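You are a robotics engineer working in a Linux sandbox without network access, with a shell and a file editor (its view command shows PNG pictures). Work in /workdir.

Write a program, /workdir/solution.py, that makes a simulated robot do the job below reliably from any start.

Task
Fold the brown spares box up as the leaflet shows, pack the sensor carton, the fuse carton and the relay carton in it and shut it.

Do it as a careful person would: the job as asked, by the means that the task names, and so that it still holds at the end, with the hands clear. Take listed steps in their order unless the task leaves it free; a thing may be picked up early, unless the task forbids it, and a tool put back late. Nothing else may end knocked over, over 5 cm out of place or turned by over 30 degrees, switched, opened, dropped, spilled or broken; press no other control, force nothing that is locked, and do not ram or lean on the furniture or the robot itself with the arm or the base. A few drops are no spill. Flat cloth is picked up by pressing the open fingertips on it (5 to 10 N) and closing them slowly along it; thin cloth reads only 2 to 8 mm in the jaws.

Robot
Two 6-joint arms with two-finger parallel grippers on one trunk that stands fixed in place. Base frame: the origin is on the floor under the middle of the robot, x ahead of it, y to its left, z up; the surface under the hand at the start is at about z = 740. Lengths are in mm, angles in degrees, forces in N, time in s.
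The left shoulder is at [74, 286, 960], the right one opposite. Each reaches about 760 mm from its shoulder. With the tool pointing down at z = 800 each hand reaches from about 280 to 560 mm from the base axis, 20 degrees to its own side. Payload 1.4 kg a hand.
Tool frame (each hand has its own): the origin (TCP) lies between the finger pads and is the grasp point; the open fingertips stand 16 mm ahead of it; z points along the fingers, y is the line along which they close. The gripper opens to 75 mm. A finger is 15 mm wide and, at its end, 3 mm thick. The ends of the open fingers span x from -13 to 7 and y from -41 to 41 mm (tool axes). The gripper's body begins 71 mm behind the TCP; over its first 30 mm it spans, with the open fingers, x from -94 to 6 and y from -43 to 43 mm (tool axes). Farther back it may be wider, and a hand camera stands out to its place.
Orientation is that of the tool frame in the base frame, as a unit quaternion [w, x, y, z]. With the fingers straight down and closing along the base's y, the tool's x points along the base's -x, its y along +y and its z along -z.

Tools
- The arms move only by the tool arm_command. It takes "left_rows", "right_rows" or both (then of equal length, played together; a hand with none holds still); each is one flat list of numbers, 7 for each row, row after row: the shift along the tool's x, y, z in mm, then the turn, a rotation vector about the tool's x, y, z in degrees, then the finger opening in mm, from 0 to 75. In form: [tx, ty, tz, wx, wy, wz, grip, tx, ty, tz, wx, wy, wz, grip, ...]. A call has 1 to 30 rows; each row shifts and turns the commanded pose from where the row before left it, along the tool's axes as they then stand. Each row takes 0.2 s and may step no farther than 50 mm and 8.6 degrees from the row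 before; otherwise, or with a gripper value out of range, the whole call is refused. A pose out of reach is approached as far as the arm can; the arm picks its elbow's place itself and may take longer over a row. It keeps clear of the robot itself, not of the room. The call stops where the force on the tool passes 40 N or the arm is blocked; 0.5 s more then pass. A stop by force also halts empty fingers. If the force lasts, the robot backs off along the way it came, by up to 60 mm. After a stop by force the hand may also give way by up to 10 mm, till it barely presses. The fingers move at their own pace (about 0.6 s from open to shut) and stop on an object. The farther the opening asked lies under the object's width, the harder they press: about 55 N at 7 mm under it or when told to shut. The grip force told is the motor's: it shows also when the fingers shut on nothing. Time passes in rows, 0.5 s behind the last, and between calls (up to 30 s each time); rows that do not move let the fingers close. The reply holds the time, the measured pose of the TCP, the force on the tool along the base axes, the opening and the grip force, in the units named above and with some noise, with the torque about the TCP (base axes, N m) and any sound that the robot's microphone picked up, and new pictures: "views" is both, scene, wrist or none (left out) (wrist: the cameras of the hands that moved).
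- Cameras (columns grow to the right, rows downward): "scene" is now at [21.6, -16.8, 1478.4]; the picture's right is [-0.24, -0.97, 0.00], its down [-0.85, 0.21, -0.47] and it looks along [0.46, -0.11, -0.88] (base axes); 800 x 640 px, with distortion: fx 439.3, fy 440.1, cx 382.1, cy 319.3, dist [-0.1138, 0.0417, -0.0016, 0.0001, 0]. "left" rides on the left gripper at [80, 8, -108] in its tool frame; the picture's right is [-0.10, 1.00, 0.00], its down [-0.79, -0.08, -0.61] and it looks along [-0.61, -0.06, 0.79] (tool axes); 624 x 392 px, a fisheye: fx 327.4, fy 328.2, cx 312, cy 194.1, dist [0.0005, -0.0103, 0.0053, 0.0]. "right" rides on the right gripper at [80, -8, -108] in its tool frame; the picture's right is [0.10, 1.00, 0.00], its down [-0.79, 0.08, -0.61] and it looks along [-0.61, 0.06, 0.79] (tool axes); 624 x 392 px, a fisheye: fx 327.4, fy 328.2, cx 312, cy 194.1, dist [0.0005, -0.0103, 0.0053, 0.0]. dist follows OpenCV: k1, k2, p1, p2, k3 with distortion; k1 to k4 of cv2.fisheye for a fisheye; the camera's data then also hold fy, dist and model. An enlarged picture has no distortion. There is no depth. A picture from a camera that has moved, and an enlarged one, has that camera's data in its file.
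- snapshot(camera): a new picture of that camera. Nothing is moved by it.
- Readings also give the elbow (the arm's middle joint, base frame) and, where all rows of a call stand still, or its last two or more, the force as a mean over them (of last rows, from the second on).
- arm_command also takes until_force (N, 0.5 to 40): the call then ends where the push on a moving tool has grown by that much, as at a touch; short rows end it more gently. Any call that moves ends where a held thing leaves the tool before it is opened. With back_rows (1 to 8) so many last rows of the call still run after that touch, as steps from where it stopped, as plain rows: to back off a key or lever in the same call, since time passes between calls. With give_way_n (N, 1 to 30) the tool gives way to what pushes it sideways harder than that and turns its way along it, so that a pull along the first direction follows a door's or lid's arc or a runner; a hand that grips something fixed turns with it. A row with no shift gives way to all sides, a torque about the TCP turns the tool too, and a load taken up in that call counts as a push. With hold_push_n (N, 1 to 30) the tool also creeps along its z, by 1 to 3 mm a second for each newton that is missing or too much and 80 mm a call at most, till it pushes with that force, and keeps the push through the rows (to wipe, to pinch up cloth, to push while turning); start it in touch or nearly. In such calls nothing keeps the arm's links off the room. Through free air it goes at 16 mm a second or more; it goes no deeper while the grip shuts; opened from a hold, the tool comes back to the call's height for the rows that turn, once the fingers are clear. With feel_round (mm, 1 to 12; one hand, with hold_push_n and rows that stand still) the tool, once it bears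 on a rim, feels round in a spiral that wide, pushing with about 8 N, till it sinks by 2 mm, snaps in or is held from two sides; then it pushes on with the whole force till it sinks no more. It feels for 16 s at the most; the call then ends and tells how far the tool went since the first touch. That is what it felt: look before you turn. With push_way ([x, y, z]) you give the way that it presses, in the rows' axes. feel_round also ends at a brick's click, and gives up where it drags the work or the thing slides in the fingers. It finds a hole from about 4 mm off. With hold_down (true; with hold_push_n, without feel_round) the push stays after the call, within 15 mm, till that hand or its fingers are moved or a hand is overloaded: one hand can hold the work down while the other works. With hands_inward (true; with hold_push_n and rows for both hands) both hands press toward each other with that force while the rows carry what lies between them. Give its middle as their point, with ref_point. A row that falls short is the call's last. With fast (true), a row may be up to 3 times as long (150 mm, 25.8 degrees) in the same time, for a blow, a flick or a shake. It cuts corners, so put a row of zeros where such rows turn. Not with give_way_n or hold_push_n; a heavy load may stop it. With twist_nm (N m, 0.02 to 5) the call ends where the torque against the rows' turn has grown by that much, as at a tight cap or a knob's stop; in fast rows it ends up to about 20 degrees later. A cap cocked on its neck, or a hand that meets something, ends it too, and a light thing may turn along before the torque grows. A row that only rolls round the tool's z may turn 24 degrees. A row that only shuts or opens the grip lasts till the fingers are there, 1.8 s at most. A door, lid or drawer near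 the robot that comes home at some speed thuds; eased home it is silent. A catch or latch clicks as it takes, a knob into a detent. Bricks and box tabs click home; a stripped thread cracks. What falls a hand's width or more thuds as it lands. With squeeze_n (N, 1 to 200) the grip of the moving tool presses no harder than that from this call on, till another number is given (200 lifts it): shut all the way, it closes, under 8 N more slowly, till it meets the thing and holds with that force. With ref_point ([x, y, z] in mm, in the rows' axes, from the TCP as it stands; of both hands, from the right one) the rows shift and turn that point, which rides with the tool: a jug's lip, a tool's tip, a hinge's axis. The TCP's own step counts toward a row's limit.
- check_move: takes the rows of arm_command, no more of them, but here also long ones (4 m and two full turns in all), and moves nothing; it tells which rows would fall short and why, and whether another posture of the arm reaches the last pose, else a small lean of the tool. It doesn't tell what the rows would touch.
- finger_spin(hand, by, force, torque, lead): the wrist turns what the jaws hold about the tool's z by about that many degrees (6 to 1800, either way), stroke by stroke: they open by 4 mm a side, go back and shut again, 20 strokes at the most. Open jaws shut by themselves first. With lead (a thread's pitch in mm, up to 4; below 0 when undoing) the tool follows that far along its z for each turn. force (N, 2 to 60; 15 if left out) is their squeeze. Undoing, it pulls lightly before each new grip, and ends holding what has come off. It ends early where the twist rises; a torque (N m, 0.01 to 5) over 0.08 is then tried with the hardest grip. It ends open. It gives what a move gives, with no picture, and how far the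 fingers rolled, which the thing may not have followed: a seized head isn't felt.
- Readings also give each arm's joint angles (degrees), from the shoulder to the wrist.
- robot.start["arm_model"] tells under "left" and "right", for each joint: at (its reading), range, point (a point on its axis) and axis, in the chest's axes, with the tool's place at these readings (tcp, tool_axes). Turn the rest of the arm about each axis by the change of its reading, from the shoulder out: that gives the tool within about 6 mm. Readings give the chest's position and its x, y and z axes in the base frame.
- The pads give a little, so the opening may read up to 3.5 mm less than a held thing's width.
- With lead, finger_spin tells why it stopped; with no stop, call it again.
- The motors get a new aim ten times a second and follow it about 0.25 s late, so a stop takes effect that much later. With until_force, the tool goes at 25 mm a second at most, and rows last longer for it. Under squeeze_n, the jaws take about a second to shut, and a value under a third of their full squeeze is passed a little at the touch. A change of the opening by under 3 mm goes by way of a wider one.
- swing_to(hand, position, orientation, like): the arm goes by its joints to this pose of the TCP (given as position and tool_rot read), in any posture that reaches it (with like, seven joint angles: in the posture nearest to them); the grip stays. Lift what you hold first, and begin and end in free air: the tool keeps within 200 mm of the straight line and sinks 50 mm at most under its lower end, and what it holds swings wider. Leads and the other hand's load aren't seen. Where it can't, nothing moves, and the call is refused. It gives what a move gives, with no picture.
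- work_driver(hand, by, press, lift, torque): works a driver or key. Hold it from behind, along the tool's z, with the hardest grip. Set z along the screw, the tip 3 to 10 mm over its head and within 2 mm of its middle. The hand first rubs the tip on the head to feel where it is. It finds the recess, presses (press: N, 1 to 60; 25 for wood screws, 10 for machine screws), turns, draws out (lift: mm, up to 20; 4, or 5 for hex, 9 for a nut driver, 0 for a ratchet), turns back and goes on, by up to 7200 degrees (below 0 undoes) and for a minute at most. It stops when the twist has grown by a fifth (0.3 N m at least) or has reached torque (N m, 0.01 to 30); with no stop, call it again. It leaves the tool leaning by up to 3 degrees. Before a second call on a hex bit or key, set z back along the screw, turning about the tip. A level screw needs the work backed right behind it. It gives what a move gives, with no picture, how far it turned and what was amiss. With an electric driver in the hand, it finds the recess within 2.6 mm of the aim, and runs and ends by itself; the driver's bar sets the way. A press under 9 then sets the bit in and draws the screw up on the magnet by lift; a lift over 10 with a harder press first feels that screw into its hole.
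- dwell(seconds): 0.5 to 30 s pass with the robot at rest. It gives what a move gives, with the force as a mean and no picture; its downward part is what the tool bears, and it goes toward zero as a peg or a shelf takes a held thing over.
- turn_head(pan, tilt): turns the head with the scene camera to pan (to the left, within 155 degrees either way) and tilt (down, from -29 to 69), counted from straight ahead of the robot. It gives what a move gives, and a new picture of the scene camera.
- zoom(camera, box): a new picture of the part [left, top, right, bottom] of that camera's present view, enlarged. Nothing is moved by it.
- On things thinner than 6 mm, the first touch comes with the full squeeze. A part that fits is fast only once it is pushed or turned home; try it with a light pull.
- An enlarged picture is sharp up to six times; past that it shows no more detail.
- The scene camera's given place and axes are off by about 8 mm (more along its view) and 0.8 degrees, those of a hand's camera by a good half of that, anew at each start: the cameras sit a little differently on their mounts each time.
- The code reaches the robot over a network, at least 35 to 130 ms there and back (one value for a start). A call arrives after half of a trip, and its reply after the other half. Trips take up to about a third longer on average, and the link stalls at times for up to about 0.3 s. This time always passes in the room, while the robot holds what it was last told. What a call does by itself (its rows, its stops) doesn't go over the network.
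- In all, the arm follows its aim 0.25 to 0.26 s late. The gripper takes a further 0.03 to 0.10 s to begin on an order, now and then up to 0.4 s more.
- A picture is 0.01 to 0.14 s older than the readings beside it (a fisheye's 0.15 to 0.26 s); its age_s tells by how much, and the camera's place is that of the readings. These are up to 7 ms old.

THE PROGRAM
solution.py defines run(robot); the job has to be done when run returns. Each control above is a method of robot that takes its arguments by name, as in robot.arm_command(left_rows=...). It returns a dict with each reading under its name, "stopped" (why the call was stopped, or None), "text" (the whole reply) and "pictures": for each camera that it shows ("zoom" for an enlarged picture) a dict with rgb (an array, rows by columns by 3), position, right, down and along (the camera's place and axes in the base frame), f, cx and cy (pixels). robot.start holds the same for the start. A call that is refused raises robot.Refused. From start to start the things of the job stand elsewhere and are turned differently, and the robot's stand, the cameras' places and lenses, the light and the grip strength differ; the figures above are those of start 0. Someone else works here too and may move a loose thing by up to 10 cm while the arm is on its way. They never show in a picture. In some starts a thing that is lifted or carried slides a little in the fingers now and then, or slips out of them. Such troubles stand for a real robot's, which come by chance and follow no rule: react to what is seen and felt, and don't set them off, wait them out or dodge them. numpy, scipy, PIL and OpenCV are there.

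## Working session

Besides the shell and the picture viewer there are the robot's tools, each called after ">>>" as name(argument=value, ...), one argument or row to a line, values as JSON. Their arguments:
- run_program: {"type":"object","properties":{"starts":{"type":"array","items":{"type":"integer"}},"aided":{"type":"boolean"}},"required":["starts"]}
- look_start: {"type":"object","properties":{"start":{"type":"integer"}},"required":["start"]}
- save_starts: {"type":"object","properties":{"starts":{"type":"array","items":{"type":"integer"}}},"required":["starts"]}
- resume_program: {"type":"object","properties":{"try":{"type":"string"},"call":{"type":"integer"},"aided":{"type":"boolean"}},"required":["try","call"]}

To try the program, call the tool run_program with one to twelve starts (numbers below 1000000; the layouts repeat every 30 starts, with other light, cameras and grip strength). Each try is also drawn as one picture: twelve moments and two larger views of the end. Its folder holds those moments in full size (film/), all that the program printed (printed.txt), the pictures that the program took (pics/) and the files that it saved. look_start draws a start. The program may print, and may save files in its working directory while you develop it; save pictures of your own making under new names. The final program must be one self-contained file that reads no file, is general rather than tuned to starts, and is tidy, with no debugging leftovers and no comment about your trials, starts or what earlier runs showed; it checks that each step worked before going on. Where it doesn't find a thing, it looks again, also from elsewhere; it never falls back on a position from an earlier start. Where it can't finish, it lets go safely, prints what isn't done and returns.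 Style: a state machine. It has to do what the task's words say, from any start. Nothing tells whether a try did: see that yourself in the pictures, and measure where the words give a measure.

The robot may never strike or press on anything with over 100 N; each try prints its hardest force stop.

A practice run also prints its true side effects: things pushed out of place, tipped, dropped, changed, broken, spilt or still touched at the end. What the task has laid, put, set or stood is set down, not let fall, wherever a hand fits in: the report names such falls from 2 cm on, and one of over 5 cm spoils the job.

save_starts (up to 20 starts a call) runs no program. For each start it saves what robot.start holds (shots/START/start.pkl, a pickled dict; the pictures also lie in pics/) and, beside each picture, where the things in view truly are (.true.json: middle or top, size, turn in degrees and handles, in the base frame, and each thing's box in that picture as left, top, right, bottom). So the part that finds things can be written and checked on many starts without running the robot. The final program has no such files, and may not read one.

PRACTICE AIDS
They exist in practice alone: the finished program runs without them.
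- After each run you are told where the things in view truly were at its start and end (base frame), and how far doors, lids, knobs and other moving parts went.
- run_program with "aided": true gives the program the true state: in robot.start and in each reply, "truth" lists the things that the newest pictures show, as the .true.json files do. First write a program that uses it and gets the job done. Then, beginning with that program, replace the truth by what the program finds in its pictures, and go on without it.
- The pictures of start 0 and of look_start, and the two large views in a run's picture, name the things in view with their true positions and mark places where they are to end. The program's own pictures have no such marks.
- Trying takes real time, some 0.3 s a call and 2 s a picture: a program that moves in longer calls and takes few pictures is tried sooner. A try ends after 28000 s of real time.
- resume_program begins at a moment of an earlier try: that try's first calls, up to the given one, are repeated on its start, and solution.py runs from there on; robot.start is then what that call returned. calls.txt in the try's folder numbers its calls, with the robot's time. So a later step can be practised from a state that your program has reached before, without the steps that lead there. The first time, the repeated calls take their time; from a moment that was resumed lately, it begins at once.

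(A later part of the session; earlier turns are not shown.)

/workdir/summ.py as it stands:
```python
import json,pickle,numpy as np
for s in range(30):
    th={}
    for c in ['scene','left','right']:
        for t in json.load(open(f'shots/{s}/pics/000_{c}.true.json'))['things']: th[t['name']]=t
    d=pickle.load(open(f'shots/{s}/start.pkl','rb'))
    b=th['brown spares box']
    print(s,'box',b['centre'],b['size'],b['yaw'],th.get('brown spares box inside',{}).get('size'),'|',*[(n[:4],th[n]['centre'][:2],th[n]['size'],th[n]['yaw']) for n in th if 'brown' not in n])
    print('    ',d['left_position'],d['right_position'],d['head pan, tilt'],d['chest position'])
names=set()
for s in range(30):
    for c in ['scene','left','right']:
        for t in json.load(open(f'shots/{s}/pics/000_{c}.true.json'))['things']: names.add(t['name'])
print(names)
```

>>> run_program(
  starts=[4],
  aided=true,
)

```text
start 4: the program ran to its end; ended at 6 s after 5 calls; force stops 1, the hardest at 40 N; side effects: none; picture: runs/003_start4/film.png
truly, at the start (base frame, mm): brown spares box middle [411.0, -106.0, 741.0], turned -68.0 degrees; sensor carton middle [547.0, 278.0, 752.0], turned -57.0 degrees; brown spares box inside top [413.0, -106.0, 743.0], turned -68.0 degrees; fuse carton middle [379.0, -341.0, 750.0], turned 105.0 degrees; relay carton middle [487.0, -400.0, 753.0], turned 125.0 degrees; brown spares box right front ear middle [371.0, -252.0, 741.0], turned to 0.0 degrees (shut 90.0, open 0.0); brown spares box left front ear middle [281.0, -29.0, 741.0], turned to 0.0 degrees (shut 90.0, open 0.0); brown spares box left side middle [366.0, 6.0, 741.0], turned to 0.0 degrees (shut 90.0, open 0.0); brown spares box inner wall middle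 [286.0, -157.0, 741.0], turned to 0.0 degrees (shut 90.0, open 0.0); brown spares box wall top middle [306.0, -149.0, 741.0], turned to -0.0 degrees (shut 90.0, open 0.0); brown spares box front wall middle [327.0, -140.0, 741.0], turned to -0.0 degrees (shut 90.0, open 0.0); brown spares box right side middle [456.0, -218.0, 741.0], turned to 0.0 degrees (shut 90.0, open 0.0); brown spares box left back ear middle [450.0, 39.0, 741.0], turned to 0.0 degrees (shut 90.0, open 0.0); brown spares box back wall middle [495.0, -73.0, 741.0], turned to -0.0 degrees (shut 90.0, open 0.0); brown spares box right back ear middle [539.0, -185.0, 741.0], turned to 0.0 degrees (shut 90.0, open 0.0); brown spares box left lid wing middle [536.0, 63.0, 741.0], turned to 0.0 degrees (shut 90.0, open 0.0)
truly, at the end (base frame, mm): brown spares box middle [411.0, -106.0, 741.0], turned -68.0 degrees; sensor carton middle [547.0, 278.0, 752.0], turned -57.0 degrees; brown spares box inside top [413.0, -106.0, 743.0], turned -68.0 degrees; fuse carton middle [379.0, -341.0, 750.0], turned 105.0 degrees; relay carton middle [487.0, -400.0, 753.0], turned 125.0 degrees
truly, parts that move: brown spares box right front ear turns from 90 (shut) to 0 (open) degrees: 0 at the start, 0 to 0 on the way, 0 at the end; brown spares box left front ear turns from 90 (shut) to 0 (open) degrees: 0 at the start, 0 to 0 on the way, 0 at the end; brown spares box left side turns from 90 (shut) to 0 (open) degrees: 0 at the start, 0 to 0 on the way, 0 at the end; brown spares box inner wall turns from 90 (shut) to 0 (open) degrees: 0 at the start, 0 to 0 on the way, 0 at the end; brown spares box wall top turns from 90 (shut) to 0 (open) degrees: -0 at the start, -0 to -0 on the way, -0 at the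 end; brown spares box front wall turns from 90 (shut) to 0 (open) degrees: -0 at the start, -0 to -0 on the way, -0 at the end; brown spares box right side turns from 90 (shut) to 0 (open) degrees: 0 at the start, 0 to 0 on the way, 0 at the end; brown spares box left back ear turns from 90 (shut) to 0 (open) degrees: 0 at the start, 0 to 0 on the way, 0 at the end
ool_rot: [0.005, 0.612, 0.791, -0.006]
right_force: [-1.9, 5.3, -3.2]
right_torque: [-0.03, 0.0, -0.04]
right_grip_width: 75.0
right_gripper_force: 0.0
right_joint angles: [-74.5, 8.2, 0.0, 91.4, 79.5, 90.3, 1.0]
right_elbow: [75.1, -355.0, 1221.2]
the left forearm leant on something, up to 11 N
chest position: [-0.1, -0.1, 959.8]
chest axes: [[1.0, -0.0001, 0.0], [0.0001, 1.0, 0.0], [0.0, 0.0, 1.0]]
head pan, tilt: [-5.6, 61.5]
stops so far: 1, the hardest at 40 N
t: 4.9
left_position: [327.3, 443.1, 979.0]
left_tool_rot: [0.018, -0.43, 0.903, 0.004]
left_force: [-3.5, -2.9, -2.9]
left_torque: [-0.03, 0.0, -0.05]
left_grip_width: 75.0
left_gripper_force: 0.1
left_joint angles: [-30.9, 14.0, 0.0, 88.8, 75.2, 90.2, 20.0]
left_elbow: [131.9, 343.1, 1216.0]
right_position: [130.1, -557.5, 999.5]
right_tool_rot: [0.001, 0.613, 0.79, -0.004]
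right_force: [-1.8, 5.0, -2.4]
right_torque: [-0.06, -0.03, -0.02]
right_grip_width: 75.0
right_gripper_force: 0.0
right_joint angles: [-74.8, 8.2, 0.0, 91.4, 80.0, 90.3, 0.8]
right_elbow: [75.0, -356.1, 1221.0]
chest position: [-0.0, -0.1, 959.8]
chest axes: [[1.0, 0.0, 0.0], [0.0, 1.0, 0.0], [0.0, 0.0, 1.0]]
head pan, tilt: [10.0, 49.9]
stops so far: 1, the hardest at 40 N
[{"name": "brown spares box", "centre": [411.0, -106.0, 741.0], "size": [203.0, 143.0, 3.0], "yaw": -68.0, "tilt": 0, "foot_top_z": [740.0, 743.0]}, {"name": "sensor carton", "centre": [547.0, 278.0, 752.0], "size": [45.0, 85.0, 24.0], "yaw": -57.0, "tilt": 0, "foot_top_z": [740.0, 764.0]}, {"name": "brown spares box inside", "top": [413.0, -106.0, 743.0], "size": [176.0, 106.0], "yaw": -68.0}, {"name": "fuse carton", "centre": [379.0, -341.0, 750.0], "size": [40.0, 70.0, 20.0], "yaw": 105.0, "tilt": 0, "foot_top_z": [740.0, 760.0]}, {"name": "relay carton", "centre": [487.0, -400.0, 753.0], "size": [42.0, 60.0, 26.0], "yaw": 125.0, "tilt": 0, "foot_top_z": [740.0, 766.0]}]
3.18 times; it has an f, cx and cy of its own {'position': array([  36.6,   14.6, 1494.2]), 'right': array([ 0.1739, -0.9848,  0.    ]), 'down': array([-0.7533, -0.133 , -0.6441]), 'along': array([ 0.6343,  0.112 , -0.7649]), 'f': 1301.2, 'cx': 676.0, 'cy': 731.7, 'age_s': 0.035} (640, 800, 3)
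2.54 times; it has an f, cx and cy of its own {'position': array([  36.6,   14.6, 1494.2]), 'right': array([ 0.1739, -0.9848,  0.    ]), 'down': array([-0.7533, -0.133 , -0.6441]), 'along': array([ 0.6343,  0.112 , -0.7649]), 'f': 1041.7, 'cx': 135.2, 'cy': 235.7, 'age_s': 0.025} (640, 800, 3)
```

View /workdir/runs/003_start4/film.png

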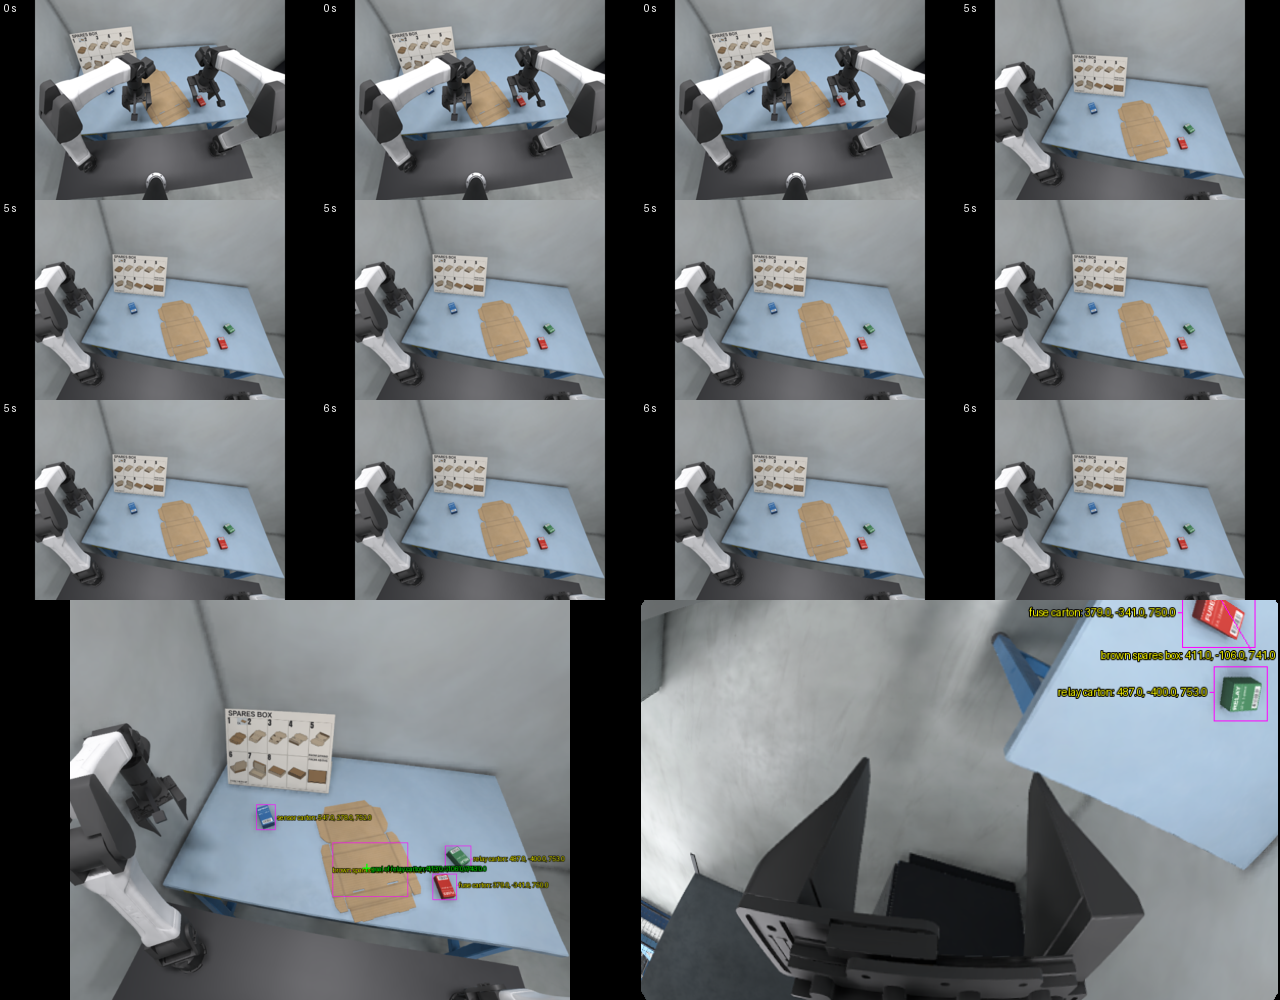

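```bash
cd /workdir; ls -R runs | head -60; cat runs/003_start4/printed.txt | head -30; cat runs/003_start4/calls.txt
```

```text
runs:
003_start4

runs/003_start4:
a_scene.png
calls.txt
film
film.png
pics
printed.txt
solution.py

runs/003_start4/film:
00_0s.png
01_0s.png
02_0s.png
03_5s.png
04_5s.png
05_5s.png
06_5s.png
07_5s.png
08_5s.png
09_6s.png
10_6s.png
11_6s.png

runs/003_start4/pics:
000_left.json
000_left.png
000_right.json
000_right.png
000_scene.json
000_scene.png
003_scene.json
003_scene.png
004_zoom.json
004_zoom.png
005_zoom.json
005_zoom.png
t: 1.9
left_position: [310.4, 447.1, 986.5]
left_tool_rot: [0.006, -0.416, 0.909, -0.011]
left_force: [4.3, -9.1, 1.4]
left_torque: [0.2, -0.04, -0.13]
left_grip_width: 74.8
left_gripper_force: 0.0
left_joint angles: [-33.6, 12.8, 0.0, 88.8, 77.9, 88.7, 15.7]
left_elbow: [126.1, 343.0, 1216.8]
right_position: [294.8, -261.9, 950.7]
right_tool_rot: [0.001, -0.002, 1.0, 0.005]
right_force: [0.6, -0.5, -0.7]
right_torque: [-0.02, 0.08, 0.03]
right_grip_width: 75.0
right_gripper_force: 0.1
right_joint angles: [7.6, 2.3, 0.0, 108.9, 68.6, 89.5, 7.3]
right_elbow: [89.9, -296.0, 1224.0]
the left forearm leant on something, up to 24 N
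chest position: [0.2, -0.6, 959.8]
chest axes: [[1.0, -0.0002, -0.0002], [0.0002, 1.0, 0.0005], [0.0002, -0.0005, 1.0]]
head pan, tilt: [-5.6, 61.5]
stops so far: 1, the hardest at 40 N
stopped (left hand): the force on the tool passed its limit at 40 N (the readings are from after the stop); the commanded pose is now the measured one
t: 3.6
left_position: [327.2, 443.0, 979.0]
left_tool_rot: [0.017, -0.43, 0.903, 0.003]
left_force: [-5.1, -2.7, -2.2]
left_torque: [-0.02, 0.04, -0.04]
left_grip_width: 75.0
left_gripper_force: 0.2
1 1.9 s swing_to
2 3.6 s swing_to
3 4.9 s turn_head
4 5.5 s zoom
5 5.5 s zoom
```

View /workdir/runs/003_start4/pics/004_zoom.png

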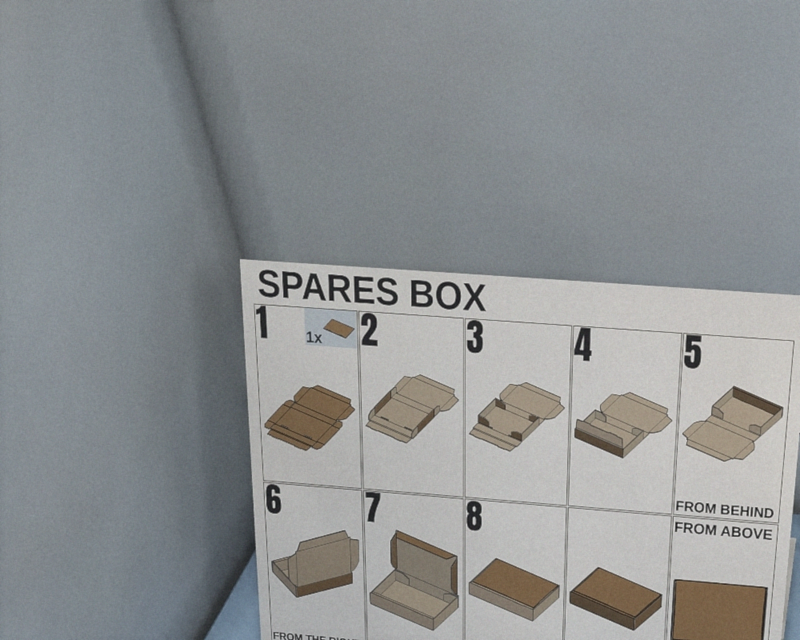

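View /workdir/runs/003_start4/pics/005_zoom.png

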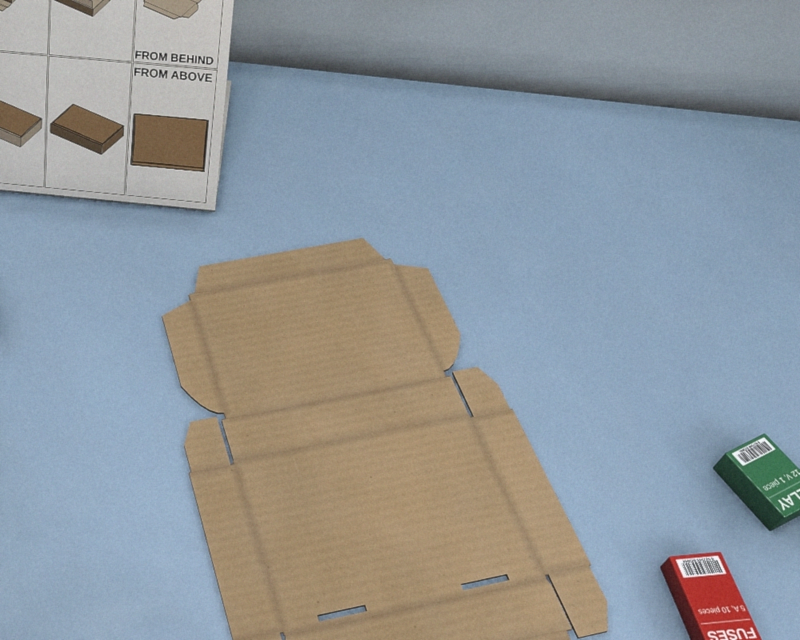

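```bash
cd /workdir; cat > solution.py <<'E'
import numpy as np, json, pickle
from PIL import Image
from scipy.spatial.transform import Rotation as Rot
def q(R):
    x,y,z,w=Rot.from_matrix(R).as_quat(); return [w,x,y,z]
def down(yaw):
    return Rot.from_euler('z',yaw,degrees=True).as_matrix()@np.diag([-1.,1,-1])
def run(robot):
    r=robot.swing_to(hand='left',position=[300,350,1000],orientation=q(down(0)))
    r=robot.swing_to(hand='right',position=[250,-480,1000],orientation=q(down(-30)))
    r=robot.turn_head(pan=10,tilt=50)
    for i,b in enumerate([[250,190,340,262],[310,190,400,262],[350,190,440,262],[250,240,340,312],[310,240,400,312],[350,240,440,312]]):
        r=robot.zoom(camera='scene',box=b)
    r=robot.turn_head(pan=-8,tilt=60)
    r=robot.zoom(camera='scene',box=[240,200,540,440])
    print(json.dumps(r.get('truth')))
    pickle.dump(r,open('z.pkl','wb'))
E
```

```text
(no output)
```

>>> run_program(
  starts=[4],
  aided=true,
)

```text
start 4: the program ran to its end; ended at 6 s after 11 calls; force stops 0; side effects: none; picture: runs/004_start4/film.png
truly, at the start (base frame, mm): brown spares box middle [411.0, -106.0, 741.0], turned -68.0 degrees; sensor carton middle [547.0, 278.0, 752.0], turned -57.0 degrees; brown spares box inside top [413.0, -106.0, 743.0], turned -68.0 degrees; fuse carton middle [379.0, -341.0, 750.0], turned 105.0 degrees; relay carton middle [487.0, -400.0, 753.0], turned 125.0 degrees; brown spares box right front ear middle [371.0, -252.0, 741.0], turned to 0.0 degrees (shut 90.0, open 0.0); brown spares box left front ear middle [281.0, -29.0, 741.0], turned to 0.0 degrees (shut 90.0, open 0.0); brown spares box left side middle [366.0, 6.0, 741.0], turned to 0.0 degrees (shut 90.0, open 0.0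); brown spares box inner wall middle [286.0, -157.0, 741.0], turned to 0.0 degrees (shut 90.0, open 0.0); brown spares box wall top middle [306.0, -149.0, 741.0], turned to -0.0 degrees (shut 90.0, open 0.0); brown spares box front wall middle [327.0, -140.0, 741.0], turned to -0.0 degrees (shut 90.0, open 0.0); brown spares box right side middle [456.0, -218.0, 741.0], turned to 0.0 degrees (shut 90.0, open 0.0); brown spares box left back ear middle [450.0, 39.0, 741.0], turned to 0.0 degrees (shut 90.0, open 0.0); brown spares box back wall middle [495.0, -73.0, 741.0], turned to -0.0 degrees (shut 90.0, open 0.0); brown spares box right back ear middle [539.0, -185.0, 741.0], turned to 0.0 degrees (shut 90.0, open 0.0); brown spares box left lid wing middle [536.0, 63.0, 741.0], turned to 0.0 degrees (shut 90.0, open 0.0)
truly, at the end (base frame, mm): brown spares box middle [411.0, -106.0, 741.0], turned -68.0 degrees; sensor carton middle [547.0, 278.0, 752.0], turned -57.0 degrees; brown spares box inside top [413.0, -106.0, 743.0], turned -68.0 degrees; fuse carton middle [379.0, -341.0, 750.0], turned 105.0 degrees; relay carton middle [487.0, -400.0, 753.0], turned 125.0 degrees; brown spares box right front ear middle [371.0, -252.0, 741.0], turned to 0.0 degrees (shut 90.0, open 0.0); brown spares box inner wall middle [286.0, -157.0, 741.0], turned to 0.0 degrees (shut 90.0, open 0.0); brown spares box right side middle [456.0, -218.0, 741.0], turned to 0.0 degrees (shut 90.0, open 0.0); brown spares box wall top middle [306.0, -149.0, 741.0], turned to -0.0 degrees (shut 90.0, open 0.0); brown spares box left back ear middle [450.0, 39.0, 741.0], turned to 0.0 degrees (shut 90.0, open 0.0); brown spares box front wall middle [327.0, -140.0, 741.0], turned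 to -0.0 degrees (shut 90.0, open 0.0); brown spares box left side middle [366.0, 6.0, 741.0], turned to 0.0 degrees (shut 90.0, open 0.0); brown spares box left lid wing middle [536.0, 63.0, 741.0], turned to 0.0 degrees (shut 90.0, open 0.0)
truly, parts that move: brown spares box right front ear turns from 90 (shut) to 0 (open) degrees: 0 at the start, 0 to 0 on the way, 0 at the end; brown spares box left front ear turns from 90 (shut) to 0 (open) degrees: 0 at the start, 0 to 0 on the way, 0 at the end; brown spares box left side turns from 90 (shut) to 0 (open) degrees: 0 at the start, 0 to 0 on the way, 0 at the end; brown spares box inner wall turns from 90 (shut) to 0 (open) degrees: 0 at the start, 0 to 0 on the way, 0 at the end; brown spares box wall top turns from 90 (shut) to 0 (open) degrees: -0 at the start, -0 to -0 on the way, -0 at the end; brown spares box front wall turns from 90 (shut) to 0 (open) degrees: -0 at the start, -0 to -0 on the way, -0 at the end; brown spares box right side turns from 90 (shut) to 0 (open) degrees: 0 at the start, 0 to 0 on the way, 0 at the end; brown spares box left back ear turns from 90 (shut) to 0 (open) degrees: 0 at the start, 0 to 0 on the way, 0 at the end
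[{"name": "brown spares box", "centre": [411.0, -106.0, 741.0], "size": [203.0, 143.0, 3.0], "yaw": -68.0, "tilt": 0, "foot_top_z": [740.0, 743.0]}, {"name": "sensor carton", "centre": [547.0, 278.0, 752.0], "size": [45.0, 85.0, 24.0], "yaw": -57.0, "tilt": 0, "foot_top_z": [740.0, 764.0]}, {"name": "brown spares box inside", "top": [413.0, -106.0, 743.0], "size": [176.0, 106.0], "yaw": -68.0}, {"name": "fuse carton", "centre": [379.0, -341.0, 750.0], "size": [40.0, 70.0, 20.0], "yaw": 105.0, "tilt": 0, "foot_top_z": [740.0, 760.0]}, {"name": "relay carton", "centre": [487.0, -400.0, 753.0], "size": [42.0, 60.0, 26.0], "yaw": 125.0, "tilt": 0, "foot_top_z": [740.0, 766.0]}, {"name": "brown spares box right front ear", "centre": [371.0, -252.0, 741.0], "handles": [[353.0, -255.0, 741.0]], "moves": "turns", "axis": [-0.37, 0.93, 0.0], "pivot": [393.0, -244.0, 741.0], "now": 0.0, "shut_open": [90.0, 0.0]}, {"name": "brown spares box inner wall", "centre": [286.0, -157.0, 741.0], "handles": [[276.0, -161.0, 741.0]], "moves": "turns", "axis": [-0.37, 0.93, 0.0], "pivot": [303.0, -150.0, 741.0], "now": 0.0, "shut_open": [90.0, 0.0]}, {"name": "brown spares box right side", "centre": [456.0, -218.0, 741.0], "moves": "turns", "axis": [-0.93, -0.37, 0.0], "pivot": [449.0, -201.0, 741.0], "now": 0.0, "shut_open": [90.0, 0.0]}, {"name": "brown spares box wall top", "centre": [306.0, -149.0, 741.0], "moves": "turns", "axis": [-0.37, 0.93, 0.0], "pivot": [309.0, -147.0, 741.0], "now": -0.0, "shut_open": [90.0, 0.0]}, {"name": "brown spares box left back ear", "centre": [450.0, 39.0, 741.0], "handles": [[467.0, 37.0, 741.0]], "moves": "turns", "axis": [0.37, -0.93, 0.0], "pivot": [429.0, 32.0, 741.0], "now": 0.0, "shut_open": [90.0, 0.0]}, {"name": "brown spares box front wall", "centre":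 [327.0, -140.0, 741.0], "moves": "turns", "axis": [-0.37, 0.93, 0.0], "pivot": [345.0, -133.0, 741.0], "now": -0.0, "shut_open": [90.0, 0.0]}, {"name": "brown spares box left side", "centre": [366.0, 6.0, 741.0], "moves": "turns", "axis": [0.93, 0.37, 0.0], "pivot": [373.0, -12.0, 741.0], "now": 0.0, "shut_open": [90.0, 0.0]}, {"name": "brown spares box left lid wing", "centre": [536.0, 63.0, 741.0], "handles": [[540.0, 74.0, 741.0]], "moves": "turns", "axis": [0.93, 0.37, 0.0], "pivot": [539.0, 49.0, 741.0], "now": 0.0, "shut_open": [90.0, 0.0]}]
```

```bash
cd /workdir; ls runs/004_start4/pics; python3 -c "
from PIL import Image
im=Image.new('RGB',(1600,1280))
for i,k in enumerate([4,6,7,9]):
    im.paste(Image.open(f'runs/004_start4/pics/{k:03d}_zoom.png'),(800*(i%2),640*(i//2)))
im.save('pics/leaf.png')
"
```

```text
000_left.json
000_left.png
000_right.json
000_right.png
000_scene.json
000_scene.png
003_scene.json
003_scene.png
004_zoom.json
004_zoom.png
005_zoom.json
005_zoom.png
006_zoom.json
006_zoom.png
007_zoom.json
007_zoom.png
008_zoom.json
008_zoom.png
009_zoom.json
009_zoom.png
010_scene.json
010_scene.png
011_zoom.json
011_zoom.png
```

View /workdir/pics/leaf.png

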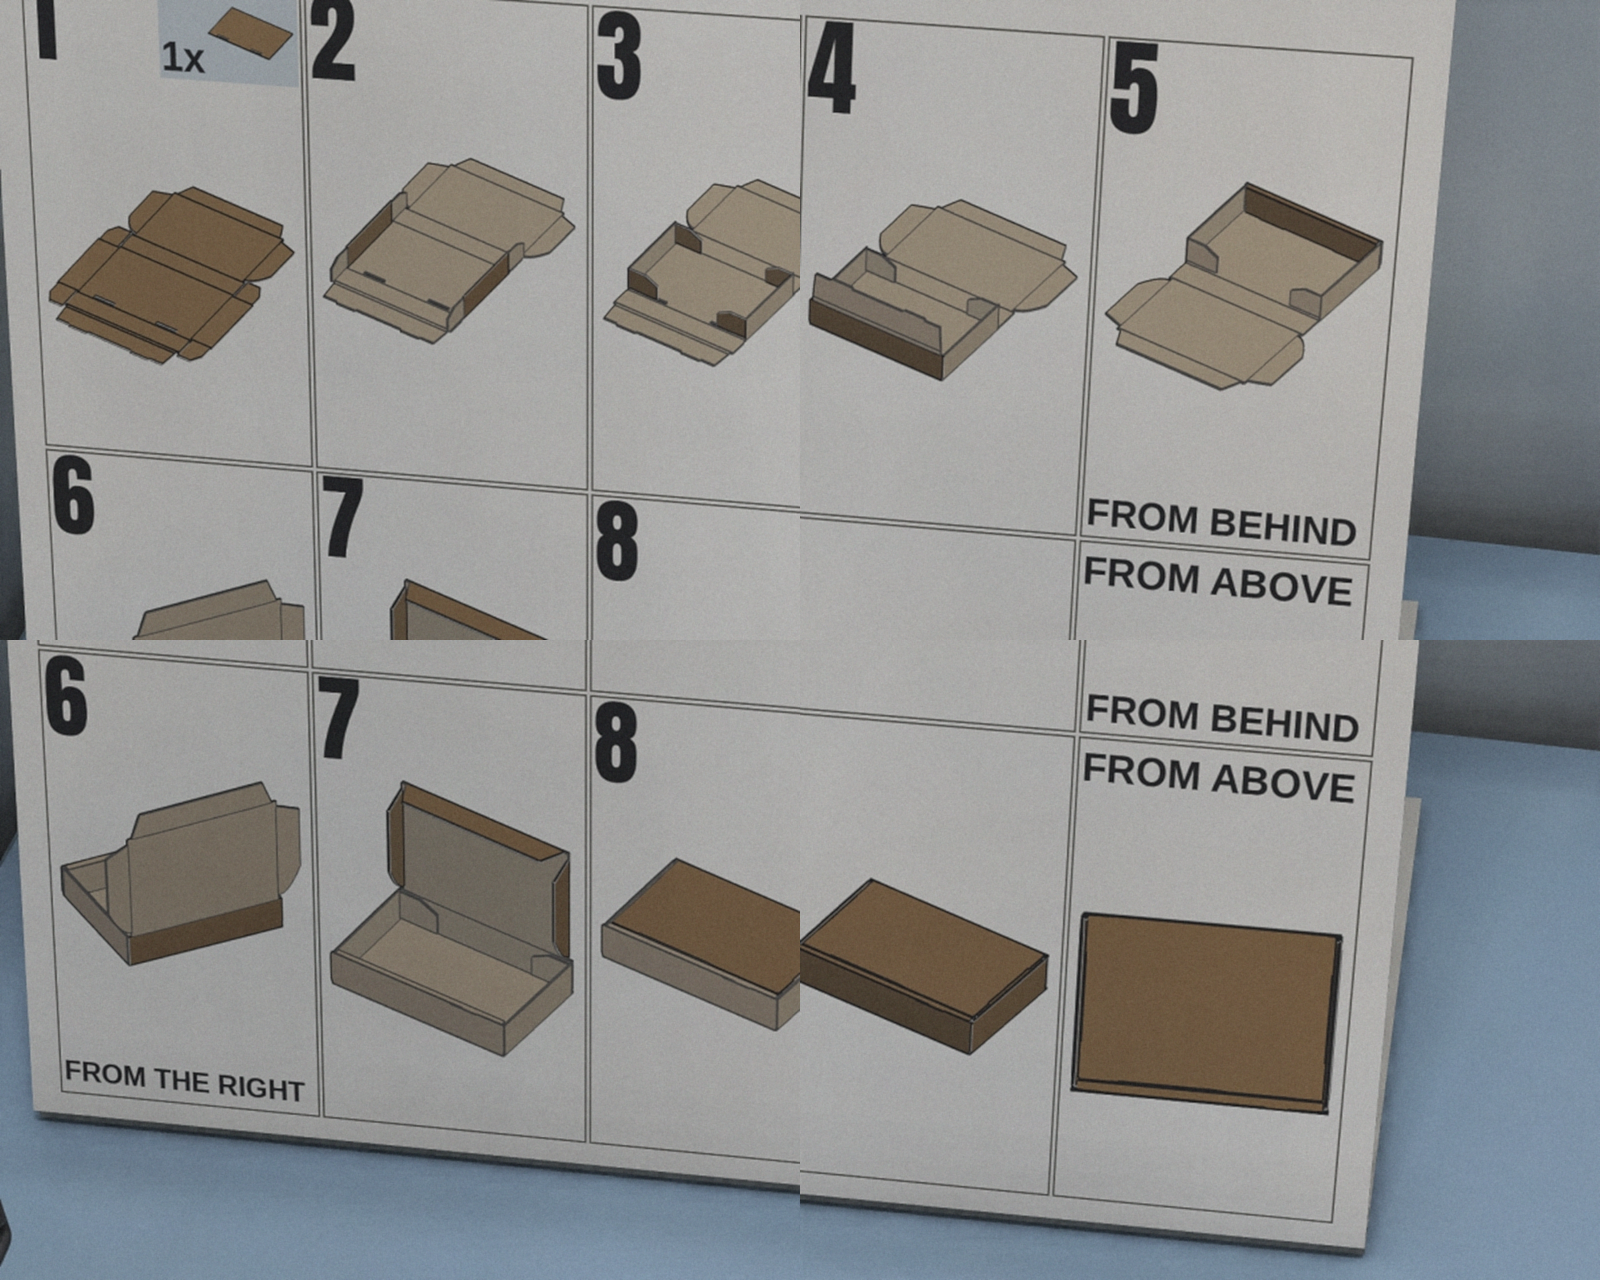

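View /workdir/runs/004_start4/pics/011_zoom.png

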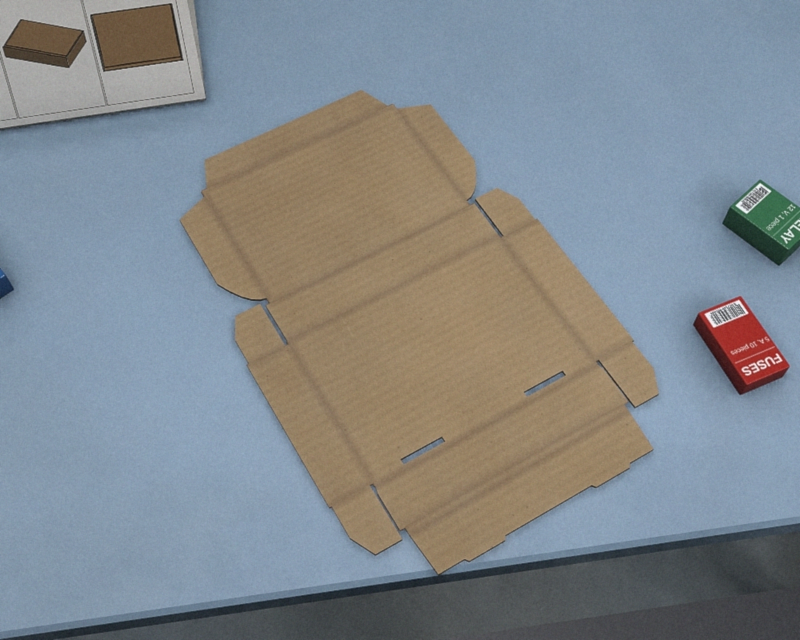

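```bash
cd /workdir; cat > geo.py <<'E'
import json,pickle,numpy as np,cv2
from collections import defaultdict
acc=defaultdict(list)
for s in range(30):
    th={}
    for c in ['scene','left','right']:
        for t in json.load(open(f'shots/{s}/pics/000_{c}.true.json'))['things']: th[t['name']]=t
    b=th['brown spares box']; a=np.radians(b['yaw']); R=np.array([[np.cos(a),-np.sin(a),0],[np.sin(a),np.cos(a),0],[0,0,1]])
    for n,t in th.items():
        if 'brown' not in n: continue
        for k in ['centre','pivot','top']:
            if k in t: acc[n,k].append(R.T@(np.array(t[k])-b['centre']))
        if 'handles' in t: acc[n,'h'].append(R.T@(np.array(t['handles'][0])-b['centre']))
        if 'axis' in t: acc[n,'axis'].append(R.T@np.array(t['axis']))
for k in sorted(acc): print(k,np.round(np.mean(acc[k],0),1),len(acc[k]))
r=pickle.load(open('runs/004_start4/z.pkl','rb')); p=r['pictures']['zoom']
a=np.radians(-68); R=np.array([[np.cos(a),-np.sin(a),0],[np.sin(a),np.cos(a),0],[0,0,1]])
S=3
X,Y=np.meshgrid(np.arange(-170,170,1/S),np.arange(300,-180,-1/S))
P=np.stack([X,Y,0*X],-1)@R.T+[411,-106,743]-p['position']
u=p['cx']+p['f']*(P@p['right'])/(P@p['along']); v=p['cy']+p['f']*(P@p['down'])/(P@p['along'])
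im=cv2.remap(p['rgb'],u.astype('f4'),v.astype('f4'),cv2.INTER_CUBIC)
for x in range(-160,170,20):
    cv2.putText(im,str(x),((x+170)*S-10,12),0,.4,(0,0,0)); 
    for y in range(-160,300,20): cv2.circle(im,((x+170)*S,(300-y)*S),1,(255,0,0),-1)
for y in range(-160,300,20): cv2.putText(im,str(y),(0,(300-y)*S),0,.4,(0,0,0))
cv2.imwrite('pics/rect.png',im[...,::-1])
E
python3 geo.py
```

```text
('brown spares box', 'centre') [0. 0. 0.] 30
('brown spares box back wall', 'axis') [1. 0. 0.] 30
('brown spares box back wall', 'centre') [-0.  90.8  0. ] 30
('brown spares box back wall', 'pivot') [-0.1 71.6  0. ] 30
('brown spares box front wall', 'axis') [-1. -0.  0.] 29
('brown spares box front wall', 'centre') [  0.2 -90.8   0. ] 29
('brown spares box front wall', 'pivot') [ -0.1 -71.6   0. ] 29
('brown spares box inner wall', 'axis') [-1. -0.  0.] 26
('brown spares box inner wall', 'centre') [ 1.000e-01 -1.351e+02  0.000e+00] 26
('brown spares box inner wall', 'h') [  -0.  -145.8    0. ] 26
('brown spares box inner wall', 'pivot') [ 1.000e-01 -1.164e+02  0.000e+00] 26
('brown spares box inside', 'top') [-0.   1.7  2. ] 30
('brown spares box left back ear', 'axis') [1. 0. 0.] 25
('brown spares box left back ear', 'centre') [-120.4   89.8    0. ] 25
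('brown spares box left back ear', 'h') [-112.6  105.5    0. ] 25
('brown spares box left back ear', 'pivot') [-121.4   68.1    0. ] 25
('brown spares box left front ear', 'axis') [-1. -0.  0.] 30
('brown spares box left front ear', 'centre') [-120.4  -91.8    0. ] 30
('brown spares box left front ear', 'h') [-112.5 -109.2    0. ] 30
('brown spares box left front ear', 'pivot') [-121.2  -68.3    0. ] 30
('brown spares box left lid wing', 'axis') [-0.  1.  0.] 12
('brown spares box left lid wing', 'centre') [-111.3  178.7    0. ] 12
('brown spares box left lid wing', 'h') [-119.3  186.8    0. ] 12
('brown spares box left lid wing', 'pivot') [-97.3 176.2   0. ] 12
('brown spares box left side', 'axis') [-0.  1.  0.] 30
('brown spares box left side', 'centre') [-120.7   -0.2    0. ] 30
('brown spares box left side', 'pivot') [-101.5   -0.2    0. ] 30
('brown spares box lid', 'axis') [1. 0. 0.] 15
('brown spares box lid', 'centre') [ -0.3 176.4   0. ] 15
('brown spares box lid', 'pivot') [-1.000e-01  1.098e+02  0.000e+00] 15
('brown spares box lid flap', 'axis') [1. 0. 0.] 5
('brown spares box lid flap', 'centre') [ -0.7 257.5   0. ] 5
('brown spares box lid flap', 'h') [ -0.9 264.8   0. ] 5
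('brown spares box lid flap', 'pivot') [ -0.8 242.6   0. ] 5
('brown spares box right back ear', 'axis') [1. 0. 0.] 26
('brown spares box right back ear', 'centre') [120.2  90.1   0. ] 26
('brown spares box right back ear', 'h') [116.  105.8   0. ] 26
('brown spares box right back ear', 'pivot') [121.1  68.3   0. ] 26
('brown spares box right front ear', 'axis') [-1. -0.  0.] 27
('brown spares box right front ear', 'centre') [120.3 -91.6   0. ] 27
('brown spares box right front ear', 'h') [ 116.3 -109.1    0. ] 27
('brown spares box right front ear', 'pivot') [121.2 -68.1   0. ] 27
('brown spares box right lid wing', 'axis') [ 0. -1.  0.] 19
('brown spares box right lid wing', 'centre') [110.8 178.7   0. ] 19
('brown spares box right lid wing', 'h') [118.7 186.8   0. ] 19
('brown spares box right lid wing', 'pivot') [ 96.7 176.4   0. ] 19
('brown spares box right side', 'axis') [ 0. -1.  0.] 29
('brown spares box right side', 'centre') [1.206e+02 1.000e-01 0.000e+00] 29
('brown spares box right side', 'pivot') [1.014e+02 1.000e-01 0.000e+00] 29
('brown spares box wall top', 'axis') [-1. -0.  0.] 27
('brown spares box wall top', 'centre') [ 1.000e-01 -1.131e+02  0.000e+00] 27
('brown spares box wall top', 'pivot') [  -0.  -109.6    0. ] 27
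```

View /workdir/pics/rect.png

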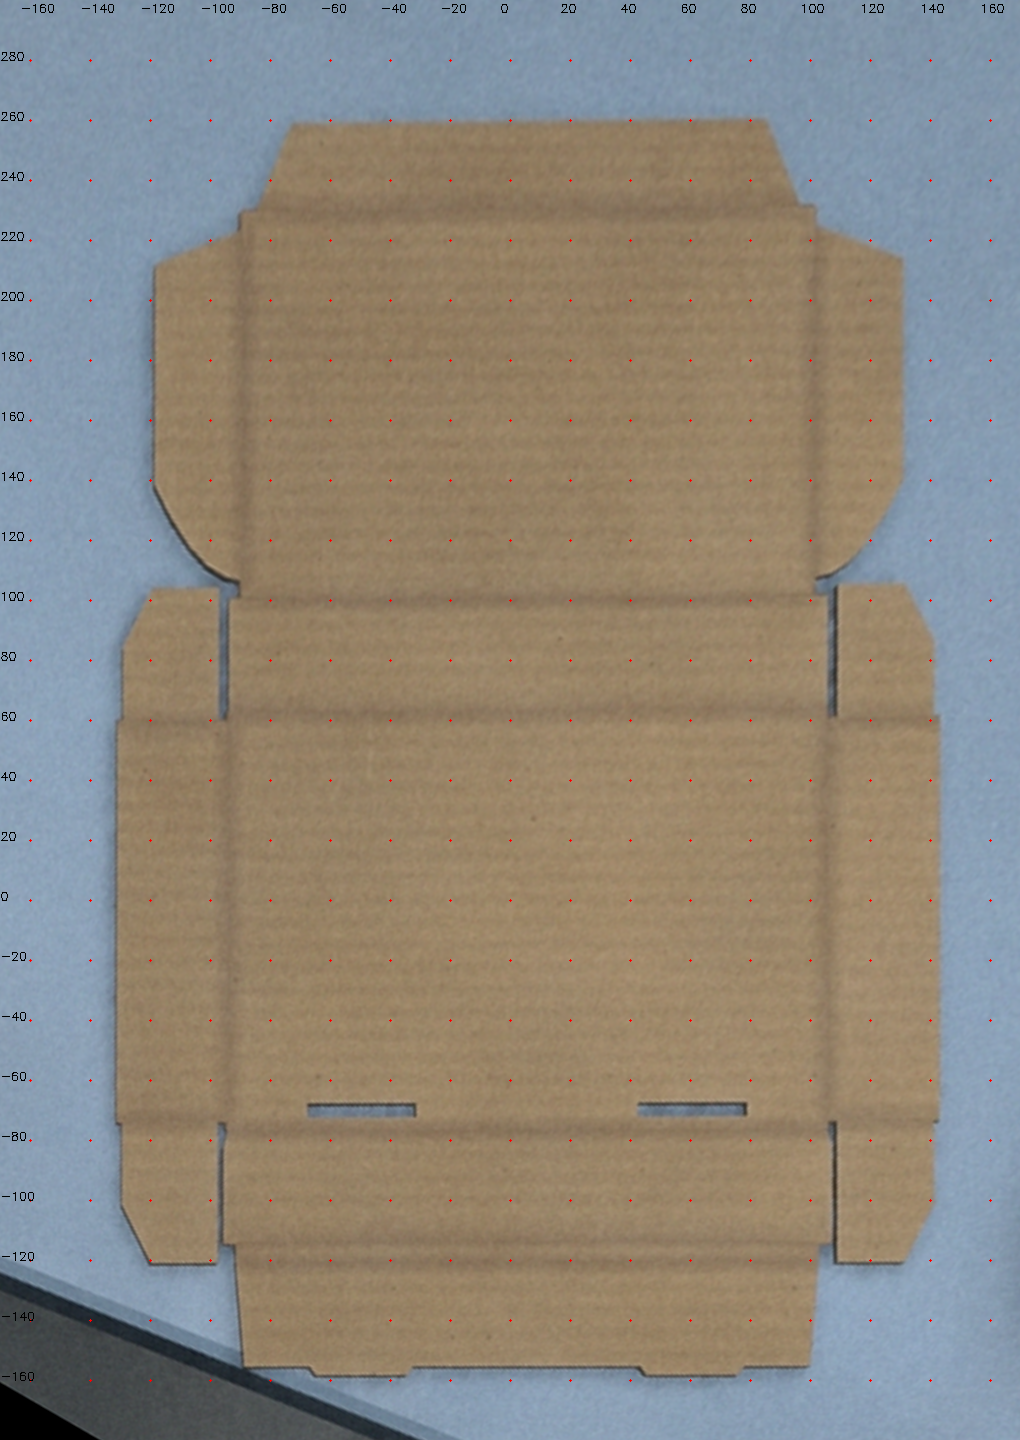

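```bash
cd /workdir
cat > lib0.py <<'E'
import numpy as np, json, pickle, time
from scipy.spatial.transform import Rotation as Rot
np.set_printoptions(precision=1,suppress=True,linewidth=200)
def quat(R):
    x,y,z,w=Rot.from_matrix(R).as_quat(); return [w,x,y,z]
def mat(q): return Rot.from_quat([q[1],q[2],q[3],q[0]]).as_matrix()
def rot(ax,a): return Rot.from_euler(ax,a,degrees=True).as_matrix()
D=np.diag([-1.,1,-1])
def down(yaw=0): return rot('z',yaw)@D
class Bot:
    def __init__(s,robot):
        s.r=robot; s.last=robot.start; s.p={}; s.R={}; s.g={}
        for h in ('left','right'): s.sync(h); s.g[h]=s.last[h+'_grip_width'] if s.last[h+'_gripper_force']<5 else 0
    def sync(s,h):
        s.p[h]=s.pos(h); s.R[h]=mat(s.last[h+'_tool_rot'])
    def pos(s,h): return np.array(s.last[h+'_position'])
    def tip(s,h): return s.pos(h)+16*mat(s.last[h+'_tool_rot'])[:,2]
    def ctip(s,h): return s.p[h]+16*s.R[h][:,2]
    def go(s,left=None,right=None,step=30,tag='',**kw):
        """way points (tip,R,grip) for each hand"""
        W={h:w for h,w in (('left',left),('right',right)) if w is not None}
        W={h:([w] if isinstance(w,tuple) else w) for h,w in W.items()}
        rows={h:[] for h in W}
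        for i in range(max(len(w) for w in W.values())):
            n=1; T={}
            for h,w in W.items():
                t,R,g=w[min(i,len(w)-1)]
                R=s.R[h] if R is None else R; g=s.g[h] if g is None else g
                t=s.ctip(h) if t is None else np.array(t,float)
                rv=Rot.from_matrix(s.R[h].T@R).as_rotvec(degrees=True)
                n=max(n,int(np.ceil(np.linalg.norm(t-s.ctip(h))/step)),int(np.ceil(np.linalg.norm(rv)/8)))
                T[h]=(s.ctip(h),t,s.R[h].copy(),rv,g)
            for h,(t0,t,R0,rv,g) in T.items():
                for k in range(1,n+1):
                    R=R0@Rot.from_rotvec(rv*k/n,degrees=True).as_matrix(); p=t0+(t-t0)*k/n-16*R[:,2]
                    rows[h].append([*(s.R[h].T@(p-s.p[h])),*(rv/n),min(75,max(0,g))]); s.p[h]=p; s.R[h]=R; s.g[h]=g
        N=len(next(iter(rows.values())))
        for a in range(0,N,30):
            k=dict(kw)
            if a+30<N: k.pop('views',None)
            s.last=s.r.arm_command(**{h+'_rows':[float(x) for r in rows[h][a:a+30] for x in r] for h in rows},**k)
            s.extra()
            if s.last['stopped']:
                for h in rows: s.sync(h)
                break
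        s.show(tag,rows)
        return s.last
    def extra(s):
        for l in s.last['text'].split('\n'):
            if not l.startswith(('t:','left_','right_','chest','head','stops so')): print('   !',l[:300])
    def show(s,tag,hs=('left','right')):
        if tag is None: return
        for h in hs:
            print(f"{tag:8s} t{s.last['t']} {h[0]} tip",s.tip(h),'err',s.tip(h)-s.ctip(h),Rot.from_matrix(mat(s.last[h+'_tool_rot'])@s.R[h].T).as_rotvec(degrees=True),'F',np.array(s.last[h+'_force']),'g',s.last[h+'_grip_width'])
        if s.last.get('truth'): s.truth(s.last)
    def truth(s,r):
        o=[]
        for t in r['truth']:
            n=t['name'].replace('brown spares box','').strip()
            if n=='': s.box=t; o.append(f"box {t['centre']} {t['yaw']} tilt {t['tilt']}")
            elif 'now' in t: o.append(''.join(w[0] for w in n.split()).upper()+f"={t['now']:.0f}")
        print('      ',' '.join(sorted(o)))
    def frame(s):
        s.Bc=np.array([*s.box['centre'][:2],740.]); s.BR=rot('z',s.box['yaw'])
    def B(s,x,y,z): return s.Bc+s.BR@np.array([x,y,z],float)
    def zoom(s,P,half=60):
        c=s.cam; d=np.array(P)-c['position']; x=d@c['right']/(d@c['along']); y=d@c['down']/(d@c['along']); r2=x*x+y*y; k=1+c['dist'][0]*r2+c['dist'][1]*r2*r2
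        u=c['cx']+c['f']*x*k; v=c['cy']+c['fy']*y*k
        r=s.r.zoom(camera='scene',box=[int(max(0,u-half*1.25)),int(max(0,v-half)),int(min(800,u+half*1.25)),int(min(640,v+half))])
        if r.get('truth'): s.truth(r)
        return r
E
cat > e1.py <<'E'
def run(robot):
    b=Bot(robot); b.cam=robot.start['pictures']['scene']
    t0=time.time()
    b.go(left=([280,300,980],down(0),0),right=([350,-100,950],down(0),75),tag='a')
    b.go(right=(None,None,None),tag='still')
    b.go(right=(None,None,None),tag='still')
    b.go(right=([350,-90,950],None,None),tag='+10y')
    b.go(right=([350,-100,950],None,None),tag='-10y')
    b.go(right=([360,-100,950],None,None),tag='+10x')
    b.go(right=([350,-100,950],None,None),tag='-10x')
    b.go(right=([350,-100,940],None,None),tag='-10z')
    b.go(right=([350,-100,950],None,None),tag='+10z')
    print(time.time()-t0)
    P=np.array([450,-20,1150.])
    v=P-b.cam['position']; v/=np.linalg.norm(v)
    z=np.cross([0,0,1],v); z/=np.linalg.norm(z)
    up=np.cross(v,z); z=z*np.cos(.6)+up*np.sin(.6)
    R=np.stack([-v,np.cross(z,-v),z],1)
    r=robot.swing_to(hand='right',position=list(P),orientation=quat(R)); b.last=r; b.sync('right')
    out=[]
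    for a,g in [(0,75),(0,0),(90,0),(-90,75)]:
        b.go(right=(P,R@rot('z',a),g),tag='f')
        b.go(right=[(None,None,None)]*3,tag='f',views='wrist')
        z_=b.zoom(P-50*z,70); out.append((b.last,z_))
    pickle.dump(out,open('f.pkl','wb'))
    print(time.time()-t0)
E
cat lib0.py e1.py > solution.py
```

```text
(no output)
```

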